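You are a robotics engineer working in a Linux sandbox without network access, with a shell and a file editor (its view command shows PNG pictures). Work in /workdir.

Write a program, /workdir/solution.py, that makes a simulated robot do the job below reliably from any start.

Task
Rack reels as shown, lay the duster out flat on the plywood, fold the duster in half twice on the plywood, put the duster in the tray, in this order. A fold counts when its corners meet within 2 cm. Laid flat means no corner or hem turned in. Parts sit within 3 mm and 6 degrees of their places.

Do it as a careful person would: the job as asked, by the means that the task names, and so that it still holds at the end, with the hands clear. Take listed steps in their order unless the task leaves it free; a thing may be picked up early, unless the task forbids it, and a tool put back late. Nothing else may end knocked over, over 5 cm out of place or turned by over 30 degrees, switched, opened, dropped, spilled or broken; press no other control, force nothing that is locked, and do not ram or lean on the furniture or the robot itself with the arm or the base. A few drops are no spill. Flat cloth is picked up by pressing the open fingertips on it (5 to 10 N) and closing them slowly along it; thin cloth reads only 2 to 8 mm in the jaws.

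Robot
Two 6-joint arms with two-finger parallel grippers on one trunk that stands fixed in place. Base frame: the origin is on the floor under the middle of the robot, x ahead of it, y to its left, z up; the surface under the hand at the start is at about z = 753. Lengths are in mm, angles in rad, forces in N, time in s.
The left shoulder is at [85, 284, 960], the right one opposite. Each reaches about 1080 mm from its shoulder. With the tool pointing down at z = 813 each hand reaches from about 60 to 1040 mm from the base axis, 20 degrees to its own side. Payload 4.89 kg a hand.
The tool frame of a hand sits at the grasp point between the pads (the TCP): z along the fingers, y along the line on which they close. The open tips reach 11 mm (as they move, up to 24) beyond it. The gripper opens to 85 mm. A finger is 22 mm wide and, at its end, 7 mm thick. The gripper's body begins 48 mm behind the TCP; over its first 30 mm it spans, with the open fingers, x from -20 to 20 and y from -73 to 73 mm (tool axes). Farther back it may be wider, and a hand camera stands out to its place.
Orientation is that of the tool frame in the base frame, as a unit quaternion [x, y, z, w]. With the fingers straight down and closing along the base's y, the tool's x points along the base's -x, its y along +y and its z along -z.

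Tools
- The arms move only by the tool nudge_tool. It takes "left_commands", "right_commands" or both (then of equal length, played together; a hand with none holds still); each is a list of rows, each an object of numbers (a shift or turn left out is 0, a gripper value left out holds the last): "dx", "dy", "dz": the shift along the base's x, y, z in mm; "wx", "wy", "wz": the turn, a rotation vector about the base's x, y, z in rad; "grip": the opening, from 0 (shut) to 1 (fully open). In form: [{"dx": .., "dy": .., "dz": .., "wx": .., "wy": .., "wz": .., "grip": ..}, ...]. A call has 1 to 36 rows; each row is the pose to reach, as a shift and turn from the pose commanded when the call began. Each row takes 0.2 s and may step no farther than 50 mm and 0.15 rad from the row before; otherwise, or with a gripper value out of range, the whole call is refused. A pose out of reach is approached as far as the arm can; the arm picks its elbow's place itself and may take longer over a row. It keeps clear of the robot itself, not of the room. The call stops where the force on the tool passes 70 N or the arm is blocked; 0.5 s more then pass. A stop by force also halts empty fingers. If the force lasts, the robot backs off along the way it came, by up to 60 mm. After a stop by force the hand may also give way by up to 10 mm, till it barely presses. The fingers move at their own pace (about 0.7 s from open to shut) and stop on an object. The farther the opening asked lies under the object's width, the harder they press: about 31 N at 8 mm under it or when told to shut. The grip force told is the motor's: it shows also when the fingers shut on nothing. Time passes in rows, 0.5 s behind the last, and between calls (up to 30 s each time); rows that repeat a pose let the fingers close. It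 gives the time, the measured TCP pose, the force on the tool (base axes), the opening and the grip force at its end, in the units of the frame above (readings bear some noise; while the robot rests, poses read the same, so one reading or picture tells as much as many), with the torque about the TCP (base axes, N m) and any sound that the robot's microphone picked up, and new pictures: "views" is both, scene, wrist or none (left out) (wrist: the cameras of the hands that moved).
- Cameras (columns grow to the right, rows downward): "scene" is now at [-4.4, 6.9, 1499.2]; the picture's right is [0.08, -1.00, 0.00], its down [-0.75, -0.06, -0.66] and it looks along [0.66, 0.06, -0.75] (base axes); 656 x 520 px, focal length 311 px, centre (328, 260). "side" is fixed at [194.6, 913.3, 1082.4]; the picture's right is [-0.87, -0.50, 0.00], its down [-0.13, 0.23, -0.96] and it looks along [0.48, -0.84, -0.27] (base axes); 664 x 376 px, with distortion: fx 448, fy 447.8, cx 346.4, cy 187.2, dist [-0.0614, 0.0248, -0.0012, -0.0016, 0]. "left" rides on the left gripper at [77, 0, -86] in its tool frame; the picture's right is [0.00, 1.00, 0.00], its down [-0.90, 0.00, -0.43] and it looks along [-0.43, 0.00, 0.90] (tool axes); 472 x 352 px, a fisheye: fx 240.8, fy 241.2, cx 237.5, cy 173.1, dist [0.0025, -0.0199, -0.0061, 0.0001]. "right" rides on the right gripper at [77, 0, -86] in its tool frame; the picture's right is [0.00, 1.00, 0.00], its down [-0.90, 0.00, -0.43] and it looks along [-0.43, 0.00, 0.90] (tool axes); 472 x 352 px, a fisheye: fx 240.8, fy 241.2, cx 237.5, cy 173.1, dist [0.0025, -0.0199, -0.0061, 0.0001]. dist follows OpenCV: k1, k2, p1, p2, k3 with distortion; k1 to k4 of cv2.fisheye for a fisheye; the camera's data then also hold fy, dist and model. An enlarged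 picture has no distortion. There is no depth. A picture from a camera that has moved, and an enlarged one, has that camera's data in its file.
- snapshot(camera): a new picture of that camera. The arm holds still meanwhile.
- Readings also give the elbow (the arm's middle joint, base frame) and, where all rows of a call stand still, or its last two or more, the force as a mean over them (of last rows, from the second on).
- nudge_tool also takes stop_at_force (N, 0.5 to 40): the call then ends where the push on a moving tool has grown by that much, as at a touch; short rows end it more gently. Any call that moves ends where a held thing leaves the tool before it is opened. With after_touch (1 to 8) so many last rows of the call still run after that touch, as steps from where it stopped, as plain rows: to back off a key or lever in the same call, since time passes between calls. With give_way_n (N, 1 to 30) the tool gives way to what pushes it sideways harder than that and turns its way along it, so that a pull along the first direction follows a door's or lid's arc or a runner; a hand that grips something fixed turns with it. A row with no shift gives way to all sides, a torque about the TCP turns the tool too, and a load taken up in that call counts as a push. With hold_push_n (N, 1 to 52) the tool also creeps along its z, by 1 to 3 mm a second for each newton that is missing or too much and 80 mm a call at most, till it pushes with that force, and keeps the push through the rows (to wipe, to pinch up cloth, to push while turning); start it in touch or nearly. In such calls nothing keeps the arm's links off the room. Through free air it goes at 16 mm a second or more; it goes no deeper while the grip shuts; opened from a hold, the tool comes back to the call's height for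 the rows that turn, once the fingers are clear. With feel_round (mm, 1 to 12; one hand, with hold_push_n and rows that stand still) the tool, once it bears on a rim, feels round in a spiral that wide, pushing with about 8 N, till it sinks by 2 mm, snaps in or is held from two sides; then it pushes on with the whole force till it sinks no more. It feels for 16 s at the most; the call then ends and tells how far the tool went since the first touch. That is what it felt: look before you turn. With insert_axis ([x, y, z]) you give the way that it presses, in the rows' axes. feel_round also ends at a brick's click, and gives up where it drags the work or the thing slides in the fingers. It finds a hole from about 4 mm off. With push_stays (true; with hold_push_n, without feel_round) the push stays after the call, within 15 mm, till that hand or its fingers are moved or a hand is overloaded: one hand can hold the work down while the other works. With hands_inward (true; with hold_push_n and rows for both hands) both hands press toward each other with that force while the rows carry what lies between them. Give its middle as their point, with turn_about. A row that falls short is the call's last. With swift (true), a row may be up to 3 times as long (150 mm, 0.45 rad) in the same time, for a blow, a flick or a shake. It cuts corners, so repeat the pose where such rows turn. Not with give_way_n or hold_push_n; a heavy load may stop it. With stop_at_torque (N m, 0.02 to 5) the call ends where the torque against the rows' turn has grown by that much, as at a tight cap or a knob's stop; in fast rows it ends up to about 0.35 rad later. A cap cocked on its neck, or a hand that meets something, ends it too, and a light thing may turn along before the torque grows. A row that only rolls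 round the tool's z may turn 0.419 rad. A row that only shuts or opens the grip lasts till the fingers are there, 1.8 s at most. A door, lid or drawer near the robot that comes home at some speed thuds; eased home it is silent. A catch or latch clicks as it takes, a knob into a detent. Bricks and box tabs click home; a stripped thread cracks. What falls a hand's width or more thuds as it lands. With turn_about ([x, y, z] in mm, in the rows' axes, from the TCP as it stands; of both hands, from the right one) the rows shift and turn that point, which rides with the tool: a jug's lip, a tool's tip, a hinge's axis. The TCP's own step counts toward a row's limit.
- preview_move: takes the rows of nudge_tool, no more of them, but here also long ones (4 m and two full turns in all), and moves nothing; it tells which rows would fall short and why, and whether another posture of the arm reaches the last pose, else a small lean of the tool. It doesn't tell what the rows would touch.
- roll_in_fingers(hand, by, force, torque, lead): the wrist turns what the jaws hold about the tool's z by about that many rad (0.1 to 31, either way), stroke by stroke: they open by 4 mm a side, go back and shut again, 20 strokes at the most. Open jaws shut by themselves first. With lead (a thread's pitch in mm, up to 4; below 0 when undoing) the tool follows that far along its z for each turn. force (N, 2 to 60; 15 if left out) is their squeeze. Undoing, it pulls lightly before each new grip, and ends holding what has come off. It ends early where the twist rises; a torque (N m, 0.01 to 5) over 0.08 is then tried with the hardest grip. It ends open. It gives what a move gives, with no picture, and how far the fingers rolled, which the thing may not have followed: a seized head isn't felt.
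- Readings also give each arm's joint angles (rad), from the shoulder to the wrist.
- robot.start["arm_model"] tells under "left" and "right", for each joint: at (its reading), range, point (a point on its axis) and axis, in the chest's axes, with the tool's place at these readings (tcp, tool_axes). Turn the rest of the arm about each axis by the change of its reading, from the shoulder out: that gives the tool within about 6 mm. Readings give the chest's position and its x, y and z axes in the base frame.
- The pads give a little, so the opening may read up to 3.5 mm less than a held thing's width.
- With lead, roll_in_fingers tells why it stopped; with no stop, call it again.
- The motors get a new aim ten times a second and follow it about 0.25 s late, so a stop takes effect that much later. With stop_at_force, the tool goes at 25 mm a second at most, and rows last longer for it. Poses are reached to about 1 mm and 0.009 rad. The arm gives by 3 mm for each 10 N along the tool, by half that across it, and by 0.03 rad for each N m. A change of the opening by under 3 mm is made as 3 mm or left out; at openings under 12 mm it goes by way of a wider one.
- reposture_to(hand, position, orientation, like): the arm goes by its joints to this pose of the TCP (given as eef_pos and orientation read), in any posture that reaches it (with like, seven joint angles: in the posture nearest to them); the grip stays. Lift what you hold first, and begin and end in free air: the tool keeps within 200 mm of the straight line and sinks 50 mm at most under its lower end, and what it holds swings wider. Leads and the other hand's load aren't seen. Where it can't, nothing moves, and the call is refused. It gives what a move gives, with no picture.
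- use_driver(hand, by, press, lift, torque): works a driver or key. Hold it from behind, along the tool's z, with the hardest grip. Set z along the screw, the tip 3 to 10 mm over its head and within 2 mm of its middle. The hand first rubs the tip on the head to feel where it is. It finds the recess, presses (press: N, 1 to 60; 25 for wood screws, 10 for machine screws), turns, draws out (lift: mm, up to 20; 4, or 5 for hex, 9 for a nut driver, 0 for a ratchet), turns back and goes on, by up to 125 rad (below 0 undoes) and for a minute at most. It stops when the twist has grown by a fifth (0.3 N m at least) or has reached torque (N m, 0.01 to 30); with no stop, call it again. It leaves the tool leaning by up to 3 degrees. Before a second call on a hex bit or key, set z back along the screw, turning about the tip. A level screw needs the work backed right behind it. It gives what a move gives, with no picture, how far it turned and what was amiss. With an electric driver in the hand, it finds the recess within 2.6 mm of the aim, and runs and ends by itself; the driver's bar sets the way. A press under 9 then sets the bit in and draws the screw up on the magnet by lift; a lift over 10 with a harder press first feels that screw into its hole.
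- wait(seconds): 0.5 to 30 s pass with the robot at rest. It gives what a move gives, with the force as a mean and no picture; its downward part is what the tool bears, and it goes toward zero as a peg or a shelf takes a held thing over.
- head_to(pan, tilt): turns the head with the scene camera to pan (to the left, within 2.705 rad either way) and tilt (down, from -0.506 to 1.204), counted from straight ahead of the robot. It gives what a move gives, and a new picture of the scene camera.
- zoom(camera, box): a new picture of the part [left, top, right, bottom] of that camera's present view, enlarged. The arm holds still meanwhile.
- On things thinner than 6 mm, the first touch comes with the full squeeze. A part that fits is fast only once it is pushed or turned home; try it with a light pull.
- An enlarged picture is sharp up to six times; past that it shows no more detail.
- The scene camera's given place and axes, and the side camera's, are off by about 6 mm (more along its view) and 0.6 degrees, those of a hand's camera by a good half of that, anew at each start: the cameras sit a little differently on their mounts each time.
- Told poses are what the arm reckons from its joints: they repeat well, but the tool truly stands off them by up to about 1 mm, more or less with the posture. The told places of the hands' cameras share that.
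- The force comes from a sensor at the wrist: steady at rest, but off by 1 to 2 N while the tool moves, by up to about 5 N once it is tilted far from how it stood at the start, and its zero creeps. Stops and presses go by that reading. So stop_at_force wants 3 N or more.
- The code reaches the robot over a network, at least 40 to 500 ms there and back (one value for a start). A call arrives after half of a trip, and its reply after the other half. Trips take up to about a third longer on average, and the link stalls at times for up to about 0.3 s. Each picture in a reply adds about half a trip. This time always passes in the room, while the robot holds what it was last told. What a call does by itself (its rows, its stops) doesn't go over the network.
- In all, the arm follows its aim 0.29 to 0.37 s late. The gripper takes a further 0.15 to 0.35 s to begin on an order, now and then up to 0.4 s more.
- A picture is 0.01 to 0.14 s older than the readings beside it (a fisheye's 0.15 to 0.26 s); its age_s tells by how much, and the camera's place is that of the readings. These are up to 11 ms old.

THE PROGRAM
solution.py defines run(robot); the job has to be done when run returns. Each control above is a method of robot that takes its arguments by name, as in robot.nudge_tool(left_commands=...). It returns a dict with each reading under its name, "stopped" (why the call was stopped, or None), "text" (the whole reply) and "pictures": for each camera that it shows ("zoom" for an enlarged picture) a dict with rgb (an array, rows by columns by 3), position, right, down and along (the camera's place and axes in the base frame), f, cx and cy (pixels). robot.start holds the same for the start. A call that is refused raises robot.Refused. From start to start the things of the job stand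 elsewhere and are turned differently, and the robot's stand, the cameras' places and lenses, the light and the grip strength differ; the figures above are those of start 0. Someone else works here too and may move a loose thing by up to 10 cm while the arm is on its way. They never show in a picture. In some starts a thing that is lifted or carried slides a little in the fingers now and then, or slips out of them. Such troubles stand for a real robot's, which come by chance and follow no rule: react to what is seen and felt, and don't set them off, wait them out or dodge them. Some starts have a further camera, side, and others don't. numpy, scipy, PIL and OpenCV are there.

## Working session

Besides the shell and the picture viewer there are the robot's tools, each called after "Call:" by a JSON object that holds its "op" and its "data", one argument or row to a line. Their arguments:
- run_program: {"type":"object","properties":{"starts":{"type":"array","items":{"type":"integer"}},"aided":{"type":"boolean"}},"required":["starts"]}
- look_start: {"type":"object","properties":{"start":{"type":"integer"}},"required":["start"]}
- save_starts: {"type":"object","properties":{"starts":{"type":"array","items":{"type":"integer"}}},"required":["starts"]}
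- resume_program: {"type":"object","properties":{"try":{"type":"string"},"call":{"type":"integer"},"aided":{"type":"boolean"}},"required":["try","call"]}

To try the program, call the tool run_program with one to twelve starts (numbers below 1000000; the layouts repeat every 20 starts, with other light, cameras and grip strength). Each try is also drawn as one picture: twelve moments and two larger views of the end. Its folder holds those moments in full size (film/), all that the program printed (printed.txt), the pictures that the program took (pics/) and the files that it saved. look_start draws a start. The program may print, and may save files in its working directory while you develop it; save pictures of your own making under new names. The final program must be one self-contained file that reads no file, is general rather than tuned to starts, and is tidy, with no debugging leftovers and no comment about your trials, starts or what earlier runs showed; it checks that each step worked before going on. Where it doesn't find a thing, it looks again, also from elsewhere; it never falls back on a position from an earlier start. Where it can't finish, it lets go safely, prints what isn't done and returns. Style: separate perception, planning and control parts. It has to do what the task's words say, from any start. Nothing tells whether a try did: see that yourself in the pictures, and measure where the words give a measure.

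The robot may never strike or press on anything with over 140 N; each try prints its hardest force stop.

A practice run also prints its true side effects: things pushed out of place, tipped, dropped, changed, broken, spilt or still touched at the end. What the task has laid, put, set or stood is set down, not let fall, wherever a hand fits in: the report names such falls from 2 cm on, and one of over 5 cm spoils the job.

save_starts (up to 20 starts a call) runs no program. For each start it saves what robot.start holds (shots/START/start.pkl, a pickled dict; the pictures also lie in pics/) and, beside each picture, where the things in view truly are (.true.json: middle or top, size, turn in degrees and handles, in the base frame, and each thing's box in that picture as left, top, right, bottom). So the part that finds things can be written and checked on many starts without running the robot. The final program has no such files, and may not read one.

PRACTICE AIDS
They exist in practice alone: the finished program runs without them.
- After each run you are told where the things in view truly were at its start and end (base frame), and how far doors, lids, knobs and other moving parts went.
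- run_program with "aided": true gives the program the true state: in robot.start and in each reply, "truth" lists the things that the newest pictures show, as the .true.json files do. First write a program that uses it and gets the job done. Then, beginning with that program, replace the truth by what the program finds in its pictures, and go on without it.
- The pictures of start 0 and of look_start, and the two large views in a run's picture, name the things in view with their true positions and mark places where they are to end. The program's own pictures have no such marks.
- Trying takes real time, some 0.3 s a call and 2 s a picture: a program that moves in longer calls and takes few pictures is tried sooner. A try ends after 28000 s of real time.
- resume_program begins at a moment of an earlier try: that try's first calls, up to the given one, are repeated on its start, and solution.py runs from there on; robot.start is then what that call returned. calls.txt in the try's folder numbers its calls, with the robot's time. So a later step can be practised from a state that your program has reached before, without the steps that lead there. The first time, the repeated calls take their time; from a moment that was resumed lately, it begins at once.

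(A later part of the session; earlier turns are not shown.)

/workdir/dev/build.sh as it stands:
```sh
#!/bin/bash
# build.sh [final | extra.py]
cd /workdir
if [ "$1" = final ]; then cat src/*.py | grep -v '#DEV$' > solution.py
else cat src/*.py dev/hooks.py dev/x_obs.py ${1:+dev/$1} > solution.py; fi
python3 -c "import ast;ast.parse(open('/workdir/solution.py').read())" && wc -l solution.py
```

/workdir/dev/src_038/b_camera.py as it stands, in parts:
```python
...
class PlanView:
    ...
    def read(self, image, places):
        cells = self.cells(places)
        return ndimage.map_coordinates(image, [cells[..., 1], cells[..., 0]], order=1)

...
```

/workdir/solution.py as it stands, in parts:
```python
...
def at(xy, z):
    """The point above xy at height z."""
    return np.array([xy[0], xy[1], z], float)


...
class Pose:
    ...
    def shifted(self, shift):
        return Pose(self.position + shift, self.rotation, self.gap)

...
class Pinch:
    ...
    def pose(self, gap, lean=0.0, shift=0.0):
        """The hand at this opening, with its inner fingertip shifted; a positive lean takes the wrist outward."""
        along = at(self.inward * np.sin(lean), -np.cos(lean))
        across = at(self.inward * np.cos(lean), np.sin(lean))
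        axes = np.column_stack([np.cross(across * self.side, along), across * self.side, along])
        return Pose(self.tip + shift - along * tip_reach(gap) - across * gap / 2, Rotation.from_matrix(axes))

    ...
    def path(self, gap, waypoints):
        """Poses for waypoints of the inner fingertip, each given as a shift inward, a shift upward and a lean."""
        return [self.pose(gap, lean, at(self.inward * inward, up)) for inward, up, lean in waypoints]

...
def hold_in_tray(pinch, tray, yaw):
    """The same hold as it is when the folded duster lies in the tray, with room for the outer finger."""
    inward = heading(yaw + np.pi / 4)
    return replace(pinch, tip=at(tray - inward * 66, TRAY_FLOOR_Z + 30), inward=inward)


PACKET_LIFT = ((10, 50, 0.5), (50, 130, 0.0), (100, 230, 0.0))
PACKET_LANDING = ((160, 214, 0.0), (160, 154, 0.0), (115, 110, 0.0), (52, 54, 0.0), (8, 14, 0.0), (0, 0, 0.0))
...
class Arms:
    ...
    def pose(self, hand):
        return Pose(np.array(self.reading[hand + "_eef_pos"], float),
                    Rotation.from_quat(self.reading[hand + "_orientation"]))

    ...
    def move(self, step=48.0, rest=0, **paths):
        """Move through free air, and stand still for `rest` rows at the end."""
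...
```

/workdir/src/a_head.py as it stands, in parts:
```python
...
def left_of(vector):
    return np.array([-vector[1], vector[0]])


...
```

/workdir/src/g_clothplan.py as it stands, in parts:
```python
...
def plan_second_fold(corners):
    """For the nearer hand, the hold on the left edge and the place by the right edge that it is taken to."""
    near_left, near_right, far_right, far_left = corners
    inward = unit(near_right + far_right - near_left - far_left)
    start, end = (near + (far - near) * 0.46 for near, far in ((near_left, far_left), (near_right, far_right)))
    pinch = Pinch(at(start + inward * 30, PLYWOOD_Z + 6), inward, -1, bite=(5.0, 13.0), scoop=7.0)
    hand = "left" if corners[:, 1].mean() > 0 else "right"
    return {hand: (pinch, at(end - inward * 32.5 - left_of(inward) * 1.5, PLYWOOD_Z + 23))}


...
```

```bash
cd /workdir && cat src/j_reeljob.py; cat dev/layers.py
```

```text
# ======================================================================================
# The job: racking the reels
# ======================================================================================

ATTEMPTS = 24
SURVEY = (((0, 0), 0), ((0, 0), 0.7), ((100, 0), -0.5), ((-120, 0), 0), ((0, -220), 0), ((0, 160), 0),
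          ((-100, -350), -0.5), ((100, -350), 0))  # shifts and yaws of the views, tried in turn


class GiveUp(Exception):
    """A step cannot be finished."""


class Racking:
    """Stacks the reels on their pegs with the left hand: first the large, then the medium, then the small."""

    def __init__(self, arms):
        self.arms = arms
        self.area = arms.pose("left").position[:2] + [60.0, 0.0]
        self.reels = {}  # the loose reels, by colour and size
        self.spots = []  # where reels have stood
        self.rack = None
        self.home = None  # where the reel in the jaws can be set down
        self.unchecked = None  # the reel that was taken last, until it has been seen on its peg

    def run(self):
        setback = "the reels did not stay on the rack"
        for _ in range(ATTEMPTS):
            try:
                self.put_back()
                self.survey()
                crowding = [key for key, reel in self.reels.items() if crowds_a_peg(reel, self.rack)]
                if self.missing():
                    self.set_aside(*self.find_fallen())
                elif crowding:
                    self.set_aside(self.aim(crowding[0])[1])
                elif self.wanted() or self.unchecked:
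                    self.rack_all()
                else:
                    return
            except Trouble as trouble:
                log("TROUBLE", trouble)  #DEV
                setback = trouble
        raise GiveUp(setback)

    def wanted(self):
        """The reels that are not yet on the rack, in the order in which they are to go on it."""
        return [(colour, size) for size in range(3) for colour in (2, 1, 0) if self.rack.levels[colour] <= size]

    def missing(self):
        return [key for key in self.wanted() if key not in self.reels]

    def rack_all(self):
        if not self.arms.mend["left"].any():
            self.calibrate_camera()
        if self.unchecked and self.rack.levels[self.unchecked.colour] > self.unchecked.size:
            self.square_up(self.unchecked)
        while self.wanted():
            reel, yaw = self.pick(self.wanted()[0])
            self.place(reel, yaw)
            self.square_up(reel)
        self.area = self.rack.middle

    def view_from(self, target, yaw, height, slant=0.25):
        self.arms.rise("left", TRAVEL_Z)
        gap = None if self.home else OPEN
        self.arms.move(left=[viewing_pose("left", target, yaw, height, slant).with_gap(gap)], rest=2)
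        return self.arms.look("left")

    def note_reels(self, view, centre, half):
        """Take down the loose reels that a view shows."""
        found = {(reel.colour, reel.size): reel for reel in reversed(find_reels(view, centre, half))
                 if not (self.rack and on_rack(view, reel.top, self.rack.peg(reel.colour)))}
        self.reels.update(found)
        return found

    def survey(self):
        """Find the rack and the reels that are still loose, looking from further places as needed."""
        self.reels, fresh = {}, False
        for shift, yaw in SURVEY:
            target = self.area + shift
            view = self.view_from(target, yaw, 420)
            rack = find_rack(view, target, 400)
            if rack and fresh:
                self.rack.levels = list(map(max, rack.levels, self.rack.levels))
            elif rack:
                self.rack, fresh = rack, True
            self.note_reels(view, target, 400)
            log("survey", target, rack, sorted(self.reels))  #DEV
            if fresh and not self.missing():
                break
        if self.rack is None:
            raise GiveUp("the rack was not found")
        self.reels = {key: reel for key, reel in self.reels.items() if key in self.wanted()}
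        places = [reel.top[:2] for reel in self.reels.values()]
        self.area = np.mean(places + [self.rack.middle], axis=0)
        self.spots += places

    def calibrate_camera(self):
        """Learn how the hand camera sits on its mount by looking at the reels from several sides."""
        sightings = []
        for yaw, height in ((0.0, 420), (1.0, 330), (0.0, 250), (-1.0, 330)):
            view = self.view_from(self.area, yaw, height)
            sightings += [(view, key, reel.rim, reel.radius - RIM_INSET)
                          for key, reel in self.note_reels(view, self.area, 330).items()]
        sightings = [s for s in sightings if distance(s[2].centre, self.reels[s[1]].top) < 25]
        if sightings:
            self.arms.mend["left"] = calibrate(sightings)
        view = View(view.picture, self.arms.mend["left"])
        self.rack = find_rack(view, self.area, 400) or self.rack
        self.note_reels(view, self.area, 330)
        log("mend", self.arms.mend["left"][:3], np.degrees(self.arms.mend["left"][3:]) * 10, len(sightings), self.rack)  #DEV

    def plan_grasp(self, key):
        return plan_reel_grasp(self.reels[key], [r for k, r in self.reels.items() if k != key], self.rack)

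    def aim(self, key):
        """Take a last look at a reel from right above it; give the yaw and the pose that take it."""
        for _ in range(3):
            expected = self.reels[key].top
            self.arms.rise("left", TRAVEL_Z)
            self.arms.move(left=[self.plan_grasp(key)[1].raised_to(TRAVEL_Z)], rest=2)
            if key not in self.note_reels(self.arms.look("left"), expected, 170):
                raise Trouble(f"the {reel_name(*key)} is no longer where it was")
            if distance(self.reels[key].top, expected) < 12:
                break
        return self.plan_grasp(key)

    def pick(self, key):
        yaw, grasp = self.aim(key)
        arms, reel = self.arms, self.reels[key]
        log("pick", reel_name(*key), reel.top, "err", terr(reel_name(*key), reel.top), "yaw %.2f" % yaw)  #DEV
        arms.move(left=[grasp.raised_to(TRAVEL_Z - 15), grasp.shifted(UP * (grip_depth(reel.size) + 8))], step=35)
        if arms.feel(6, left=grasp):
            raise Trouble(f"the fingers met something above the {reel_name(*key)}")
        arms.set_gap(left=0.0)
        if not -4.5 < arms.gap("left") - 2 * reel.radius < 2.5:
            arms.set_gap(left=grasp.gap)
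            raise Trouble(f"the jaws did not close on the {reel_name(*key)}")
        self.home, self.unchecked = grasp, self.reels.pop(key)
        return reel, yaw

    def place(self, reel, yaw):
        """Bring the held reel over its peg, look at both, and thread it on."""
        arms, name = self.arms, reel_name(reel.colour, reel.size)
        for attempt in range(4):
            facing = wrap(yaw + self.rack.axis - reel.spokes, np.pi / 2)
            hover = Pose(at(self.rack.peg(reel.colour) + heading(facing) * 20, TRAVEL_Z + 10), facing_down(facing))
            arms.move(left=[arms.pose("left").raised_to(TRAVEL_Z), hover], step=40, rest=2)
            view, hand = arms.look("left", NEAR_BOX), arms.pose("left")
            top = hand.position + UP * (grip_depth(reel.size) - tip_reach(2 * reel.radius))
            held = find_held_reel(view, reel.colour, reel.size, top, at(left_of(heading(facing)), 0))
            if held is None or not self.holds(reel.size):
                raise Trouble(f"the {name} does not sit in the jaws")
            peg = read_peg(view, self.rack.peg(reel.colour), reel.colour, [reel.size], reach=6.0)
            log("held", held.top - top, np.degrees(held.normal[:2]), "%.2f" % held.rim.share, "err", terr(name, held.top), "peg", peg and peg[0] - self.rack.peg(reel.colour), "err", peg and perr(reel.colour, peg[0], self.rack))  #DEV
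            if peg is None:
                self.find_rack_again()
                if self.rack.levels[reel.colour] != reel.size:
                    raise Trouble(f"the peg is not ready for the {name}")
            elif self.thread(plan_reel_seat(hand, held, peg[0], self.rack.axis), reel.size, attempt > 0):
                self.rack.levels[reel.colour] += 1
                return self.release(reel)
        raise Trouble(f"the {name} did not go onto its peg")

    def square_up(self, reel):
        """Look at the reel that was just racked, and turn it on its peg if its spokes are not square."""
        arms, top = self.arms, at(self.rack.peg(reel.colour), stack_top(reel.size + 1))
        if distance(arms.pose("left").position, top) > 15:
            over = Pose(at(top, TRAVEL_Z + 10), facing_down(wrap(self.rack.axis, np.pi / 2)), 2 * reel.radius + 11)
            arms.move(left=[over], rest=2)
        for _ in range(3):
            above = arms.pose("left")
            seated = read_reel(arms.look("left", NEAR_BOX), top, reel.size, 4.0)
            if seated is None or seated.colour != reel.colour:
                raise Trouble(f"the {reel_name(reel.colour, reel.size)} is not to be seen on its peg")
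            turn = wrap(self.rack.axis - seated.spokes, np.pi / 2)
            log("seated", "%.1f" % np.degrees(turn), "%.2f" % seated.rim.share, "true", _T.get(reel_name(reel.colour, reel.size), {}).get("yaw"), _T.get("reel rack", {}).get("yaw"))  #DEV
            if abs(turn) < 0.07:
                break
            grasp = Pose(seated.top + UP * (tip_reach(2 * reel.radius) - grip_depth(reel.size)), above.rotation)
            arms.move(step=25, left=[grasp.raised_to(TRAVEL_Z), grasp.shifted(UP * 20)])
            arms.feel(6, left=grasp)
            arms.set_gap(left=0.0)
            arms.move(left=[Pose(grasp.position, Rotation.from_rotvec(UP * turn) * grasp.rotation)], rest=1)
            self.release(reel)
        self.unchecked = None

    def release(self, reel):
        self.arms.set_gap(left=2 * reel.radius + 11)
        self.home = None
        self.arms.move(left=[self.arms.pose("left").raised_to(TRAVEL_Z + 10)], rest=2)

    def find_rack_again(self):
        for yaw in (0.0, 0.7, -0.7):
            target = (self.area + self.rack.middle) / 2
            rack = find_rack(self.view_from(target, yaw, 380), self.rack.middle, 300)
            if rack:
                self.rack = rack
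                return
        raise Trouble("the rack is not to be seen")

    def thread(self, seat, size, search):
        """Lower the held reel over the peg to its seat; with `search`, feel for the peg if it is missed."""
        arms = self.arms
        run = PEG_TOP_Z - stack_top(size)
        arms.move(left=[seat.shifted(UP * (run + 14)), seat.shifted(UP * (run + 5))], step=25)
        arms.feel(7, left=seat.shifted(-UP * 3))
        if search and self.holds(size) and arms.pose("left").position[2] > seat.position[2] + run - 8:
            arms.play({"left": [arms.pose("left")] * 2}, hold_push_n=5, feel_round=5)
            arms.feel(7, left=arms.pose("left").raised_to(seat.position[2] - 3))
        log("thread", arms.pose("left").position - seat.position, arms.reading["left_force"], arms.reading["stopped"])  #DEV
        if not self.holds(size):
            raise Trouble("a reel slipped out of the jaws over its peg")
        return arms.pose("left").position[2] < seat.position[2] + 6

    def holds(self, size):
        return self.arms.gap("left") > 2 * REEL_RADII[size] - 5

    def find_fallen(self):
        """The grasp for a missing reel that lies on its side or leans on something, and the lean to set it down."""
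        for target in (self.area, np.mean(self.spots + [self.area], axis=0)):
            view = self.view_from(target, 0.0, 420)
            for colour, size in self.missing():
                for patch in find_wire(view, target, 300, colour):
                    if not on_rack(view, patch.middle, self.rack.peg(colour)) and all(
                            distance(patch.middle, reel.top) > reel.radius for reel in self.reels.values()):
                        above = self.view_from(patch.middle, 0.0, 260, 0.0)
                        log("patch", patch, find_wire(above, patch.middle, 70, colour))  #DEV
                        for close in find_wire(above, patch.middle, 70, colour):
                            if distance(close.middle, patch.middle) < 15:
                                return plan_fallen_grasp(close, size)
        raise GiveUp("not found: " + ", ".join(reel_name(*key) for key in self.missing()))

    def set_aside(self, grasp, lean=0.0):
        """Take a reel that has fallen, and stand it on a free place of the table."""
        arms = self.arms
        arms.move(left=[grasp.raised_to(TRAVEL_Z)], rest=1)
        arms.feel(6, left=grasp)
        arms.set_gap(left=0.0)
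        place = free_place(self.spots + [self.area], self.reels.values(), self.rack)
        rotation = facing_down(1.2) * Rotation.from_rotvec([0, lean, 0]) if lean else grasp.rotation
        log("aside", arms.pose("left").position - grasp.position, arms.gap("left"), place, lean)  #DEV
        self.home = Pose(at(place, TABLE_Z + 22), rotation, grasp.gap)
        self.put_back()

    def put_back(self):
        """Set a reel that is still in the jaws down on the table, and lift the hand clear."""
        arms, place = self.arms, self.home
        self.home = None
        if place:
            arms.set_gap(left=0.0)
            if arms.gap("left") > 20:
                arms.rise("left", TRAVEL_Z)
                over = place.with_gap(None)
                arms.move(left=[over.raised_to(TRAVEL_Z), over.shifted(UP * 45)])
                arms.feel(5, left=over.shifted(-UP * 8))
            arms.set_gap(left=place.gap)  # jaws that lost their reel may have shut on a peg
        arms.rise("left", TRAVEL_Z)


import glob,re,ast,sys,numpy as np
np.set_printoptions(precision=1,suppress=True,linewidth=200)
B=[];A=[]
for d in sorted(sum((glob.glob(f'runs/{a}_start*') for a in sys.argv[1:]),[])):
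    try: L=open(d+'/log.txt').read().split('\n')
    except: continue
    for i in [i for i,l in enumerate(L) if '] tray (' in l]:
        pre=[l for l in L[:i] if 'TRUE' in l][-1]; post=[l for l in L[i:] if 'TRUE' in l][:1]; cl=[l for l in L[i:] if 'closed' in l][:1]
        if not post: continue
        C=np.array(ast.literal_eval(pre.split(' ',3)[3])[0]); D=np.array(ast.literal_eval(post[0].split(' ',3)[3])[0]); o=np.argsort(C[:,2])
        m=lambda C:max(np.hypot(*(a-b)[:2]) for a in C for b in C)
        if m(D)>30: print(d,'LOST',m(C),cl); continue
        c,e=(C[o]-C[o[0]])[1:],(D[o]-D[o[0]])[1:]; B.append(c); A.append(e)
        print(d[5:],c[:,:2].tolist(),'%.0f'%m(C),cl[0].split(':')[1][:-1],e.tolist(),'%.0f'%m(D))
print('before',np.mean(B,0).round(1).tolist(),'\nafter',np.mean(A,0).round(1).tolist(),'\nsd',np.std(A,0).round(1).tolist())
```

```bash
cd /workdir && cp -r src dev/src_044 && python3 - <<'E'
import re
p='src/g_clothplan.py'; s=open(p).read()
s=s.replace("end - inward * 32.5 - left_of(inward) * 1.5","end - inward * 35 - left_of(inward) * 4.5")
open(p,'w').write(s)
E
cat src/*.py | grep -v '#DEV$' | awk 'length>120{print NR": "length": "$0}'; cat dev/x_cloth.py; cat dev/x_heap.py; cat dev/heapsum.sh; cat dev/hooks.py dev/x_obs.py
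```

```text
1433: 127:         arms.move(step=30, **{hand: [arms.pose(hand).shifted(at(pinch.inward * 42, 35))] for hand, (pinch, _) in plan.items()})
1446: 134:         arms.move(step=25, rest=2, right=pinch.path(gap, PACKET_LIFT) + hold_in_tray(pinch, *self.tray).path(gap, PACKET_LANDING[:1]))
def _dev(robot):
    arms = Arms(robot)
    arms.travel(left=arms.pose("left"))
    r = Racking(arms); r.survey(); r.calibrate_camera()
    Folding(arms, r.rack).run()
_tiles = []
def _dbg(outline, corners, plans):
    im = np.clip(outline.plan.rgb, 0, 255).astype(np.uint8).copy(); c = lambda p: tuple(int(v) for v in outline.plan.cells(p))
    for k in corners:
        cv2.circle(im, c(k.place), 6, (0, 0, 255), 2); cv2.putText(im, "%.1f" % k.doubt, c(k.place - k.inward * 25), 0, 0.8, (0, 0, 255), 2)
    if "duster" in _T:
        for i, p in enumerate(_T["duster"]["own_corners"]): cv2.putText(im, "ABCD"[i], c(np.array(p[:2]) + [-8, 8]), 0, 0.8, (255, 0, 255), 2)
    if plans:
        for p in plans[0].pinches.values(): cv2.line(im, c(p.tip), c(p.tip[:2] - p.inward * p.span), (0, 160, 0), 6)
        cv2.putText(im, "%d s%d %s" % (len(_tiles), plans[0].sense, "sure" if plans[0].sure else ""), (60, 90), 0, 1.1, (255, 255, 255), 3)
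    _tiles.append(cv2.resize(im[50:-50, 50:-50], (230, 230), interpolation=cv2.INTER_AREA))
    cv2.imwrite("tiles.png", np.hstack((_tiles + [_tiles[0] * 0] * 8)[:8])[..., ::-1])
def _dev(robot):
    arms = Arms(robot)
    arms.travel(left=arms.pose("left"))
    r = Racking(arms); r.survey(); r.calibrate_camera()
    f = Folding(arms, r.rack); f.find_things()
    kind = KINDS[int(abs(_T["large red reel"]["centre"][0]) + abs(_T["large red reel"]["centre"][1])) % len(KINDS)]
    log("KIND", kind)
    view = f.view_from("left", f.place, 330, 0.12, CLOSE_BOX); o = find_duster(view, f.place, 300)
    plan = plan_spreads(o, f.board, f.rack)[0]; log("FIRST", plan.sure, plan.sense, plan.cost)
    if kind in "AB":
        arms.take_up(plan.pinches)
        holds = spread_holds(folding_place(f.board, f.rack), 1, 266)
        arms.move(step=25, rest=2, **{h: [arms.pose(h).shifted(UP * 70), spread_path(h, holds[h], 5, 1, (0, 2000))[0]] for h in SIDES})
        if kind == "A": arms.set_gap(right=50.0)
        else: arms.set_gap(right=50.0, left=50.0)
        f.let_go(); f.spreads = 1
    else:
        f.spread(); f.judge(f.view_duster()); _tiles.clear()
        p = plan_first_fold(f.outline.corners())
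        if kind == "C": f.fold({"left": p["left"]})
        else:
            f.fold(p); f.judge(f.view_duster())
            f.fold({h: (a, b + [25, 35, 0]) for h, (a, b) in plan_second_fold(f.outline.corners()).items()})
    f.judge(f.view_duster()); log("SPOILT", robot.n, f.stage)
    f.find_things = lambda: None
    try: f.run()
    except (GiveUp, Trouble) as t: log("GiveUp", t)
    C = np.array(_T["duster"]["own_corners"])
    log("RESULT", kind, f.spreads, f.stage, "max %.0f" % max(distance(a, b) for a in C for b in C))
KINDS = "ABCD"
cd /workdir; for d in runs/$1_start*; do echo "$d $(grep -hE "KIND|SPOILT|RESULT|TROUBLE|Error|GiveUp" $d/log.txt | cut -d' ' -f2- | cut -c1-70 | tr '\n' ';') open: $(grep TRUE $d/log.txt | sed -E 's/.*, ([0-9.]+)\)$/\1/' | tr '\n' ' ')"; done
python3 dev/mont.py dev/o.png 1 1840 runs/$1_start*/tiles.png


# ---------------- dev hooks ----------------
np.set_printoptions(precision=1, suppress=True, linewidth=220)
_T = {}
_now = [0.0]
def log(*a):
    with open("log.txt", "a") as f: print("[%.1f]" % _now[0], *a, file=f)
def terr(name, p):
    return (np.asarray(p[:2]) - _T[name]["centre"][:2]) if name in _T else None
def perr(colour, p, rack):
    if "reel rack" not in _T: return None
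    t = _T["reel rack"]; ax = np.radians(t["yaw"]); ax = rack.axis + wrap(ax - rack.axis, np.pi)
    return p - (np.array(t["centre"][:2]) + heading(ax) * 76 * (1 - colour))
def tcloth():
    t = _T.get("duster")
    return t and (np.array(t["own_corners"]).astype(int).tolist(), t["top_z"], t["lies_open"])
class _Spy:
    def __init__(s, robot):
        s._r = robot; s.start = robot.start; s.Refused = robot.Refused; s.n = 0; s.note(robot.start)
    def note(s, r):
        for t in r.get("truth") or []: _T[t["name"] + ("_top" if "top" in t else "")] = t
        _now[0] = r.get("time", _now[0])
    def __getattr__(s, k):
        f = getattr(s._r, k)
        def g(**kw):
            r = f(**kw); s.note(r); s.n += 1
            if k == "nudge_tool":
                with open("moves.txt", "a") as o:
                    print(s.n, "[%.1f]" % r["time"], {a: (len(b) if isinstance(b, list) else b) for a, b in kw.items() if a != "views"},
                          *[f"| {h[0]} {np.array(r[h+'_eef_pos'])} F{np.array(r[h+'_force'])} gap {r[h+'_finger_gap']} gf {r[h+'_grip_force']}" for h in ("left", "right") if h + "_commands" in kw],
                          r["text"].split("time:")[0].strip()[:300].replace("\n", " "), *[l for l in r["text"].split("\n") if "out of reach" in l], file=o)
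            if k == "zoom":
                import json
                with open("truths.jsonl", "a") as o: print(json.dumps(dict(n=s.n, truth=r.get("truth"))), file=o)
            return r
        return g
_run = run
def run(robot):
    import traceback
    try: _dev(_Spy(robot))
    except Exception:
        log(traceback.format_exc()); print(traceback.format_exc()[-600:])
_dev = _run
_shots = []
def shot(arms, cam, tag, box=None, flip=False):
    r = arms.robot.zoom(camera=cam, box=box or [80, 0, 395, 235]); im = r["pictures"]["zoom"]["rgb"]
    if flip: im = im[::-1, ::-1]
    k = min(380 / im.shape[1], 300 / im.shape[0]); im = cv2.resize(np.ascontiguousarray(im), None, fx=k, fy=k, interpolation=cv2.INTER_AREA)
    t = np.zeros((300, 380, 3), np.uint8); t[:im.shape[0], :im.shape[1]] = im
    cv2.putText(t, f"{len(_shots)} {tag}", (5, 20), 0, 0.6, (255, 0, 255), 2); _shots.append(t)
    L = _shots + [t * 0] * (-len(_shots) % 5)
    cv2.imwrite("sheet.png", np.vstack([np.hstack(L[i:i + 5]) for i in range(0, len(L), 5)])[..., ::-1])
    if "duster" in _T:
        C = np.array(_T["duster"]["own_corners"]); D = C - C[1]
        log(tag, C[1], D[[0, 3, 2]].astype(int).tolist(), "max %.0f" % max(distance(a, b) for a in C for b in C), "top", _T["duster"]["top_z"], "gap", arms.gap("right"))
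def observer(arms, x, y=190):
    arms.move(left=[Pose(np.array([x, y, 870.0]), Rotation.from_rotvec([-0.9, 0, 0]) * facing_down(-np.pi / 2), OPEN)])
def take(arms, hand, pinch, push):
    opened = pinch.closed_to(pinch.span)
    arms.rise(hand, 860)
    arms.move(step=40, **{hand: [opened.raised_to(880), opened.shifted(UP * 14)]})
    arms.play({hand: [arms.pose(hand)] * 7}, hold_push_n=push)
    off = UP * (arms.pose(hand).position - opened.position)
    arms.play({hand: [p.shifted(off) for p in pinch.closing()]}, hold_push_n=push)
    log("closed", off, arms.gap(hand))
    return off
```

```bash
cd /workdir && python3 - <<'E'
p='src/k_clothjob.py'; s=open(p).read()
s=s.replace('''        arms.move(step=30, **{hand: [arms.pose(hand).shifted(at(pinch.inward * 42, 35))] for hand, (pinch, _) in plan.items()})
''','''        arms.move(step=30, **{hand: [arms.pose(hand).shifted(at(pinch.inward * 42, 35))]
                              for hand, (pinch, _) in plan.items()})
''')
s=s.replace('''        arms.move(step=25, rest=2, right=pinch.path(gap, PACKET_LIFT) + hold_in_tray(pinch, *self.tray).path(gap, PACKET_LANDING[:1]))
''','''        approach = hold_in_tray(pinch, *self.tray).path(gap, PACKET_LANDING[:1])
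        arms.move(step=25, rest=2, right=pinch.path(gap, PACKET_LIFT) + approach)
''')
open(p,'w').write(s)
E
dev/build.sh final && awk 'length>120{print NR": "length}' solution.py; python3 - <<'E'
import ast,collections,re
src=open('/workdir/solution.py').read()
t=ast.parse(src)
names=collections.Counter(re.findall(r'[A-Za-z_][A-Za-z_0-9]*',src))
defs=set()
for n in ast.walk(t):
    if isinstance(n,(ast.FunctionDef,ast.ClassDef)): defs.add(n.name)
    if isinstance(n,ast.Assign):
        for tg in n.targets:
            for m in ast.walk(tg):
                if isinstance(m,ast.Name): defs.add(m.id)
                if isinstance(m,ast.Attribute): defs.add(m.attr)
    if isinstance(n,(ast.Import,ast.ImportFrom)):
        for a in n.names: defs.add(a.asname or a.name)
print([d for d in defs if names[d]<2])
# unused args / locals per function
for n in ast.walk(t):
    if isinstance(n,ast.FunctionDef):
        loads={m.id for m in ast.walk(n) if isinstance(m,ast.Name) and isinstance(m.ctx,ast.Load)}
        stores={m.id for m in ast.walk(n) if isinstance(m,ast.Name) and isinstance(m.ctx,ast.Store)}|{a.arg for a in n.args.args}
        u=stores-loads-{'_','self'}
        if u: print(n.name,u)
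print(re.findall(r'\blog\(|_T\b|terr|perr|tcloth|_dbg',src))
E
python3 -m pyflakes solution.py 2>&1 | head
```

```text
1498 solution.py
[]
['log(', 'log(', 'log(', 'log(', 'log(']
python3.13: No module named pyflakes
```

```bash
cd /workdir && dev/build.sh
```

```text
1586 solution.py
```

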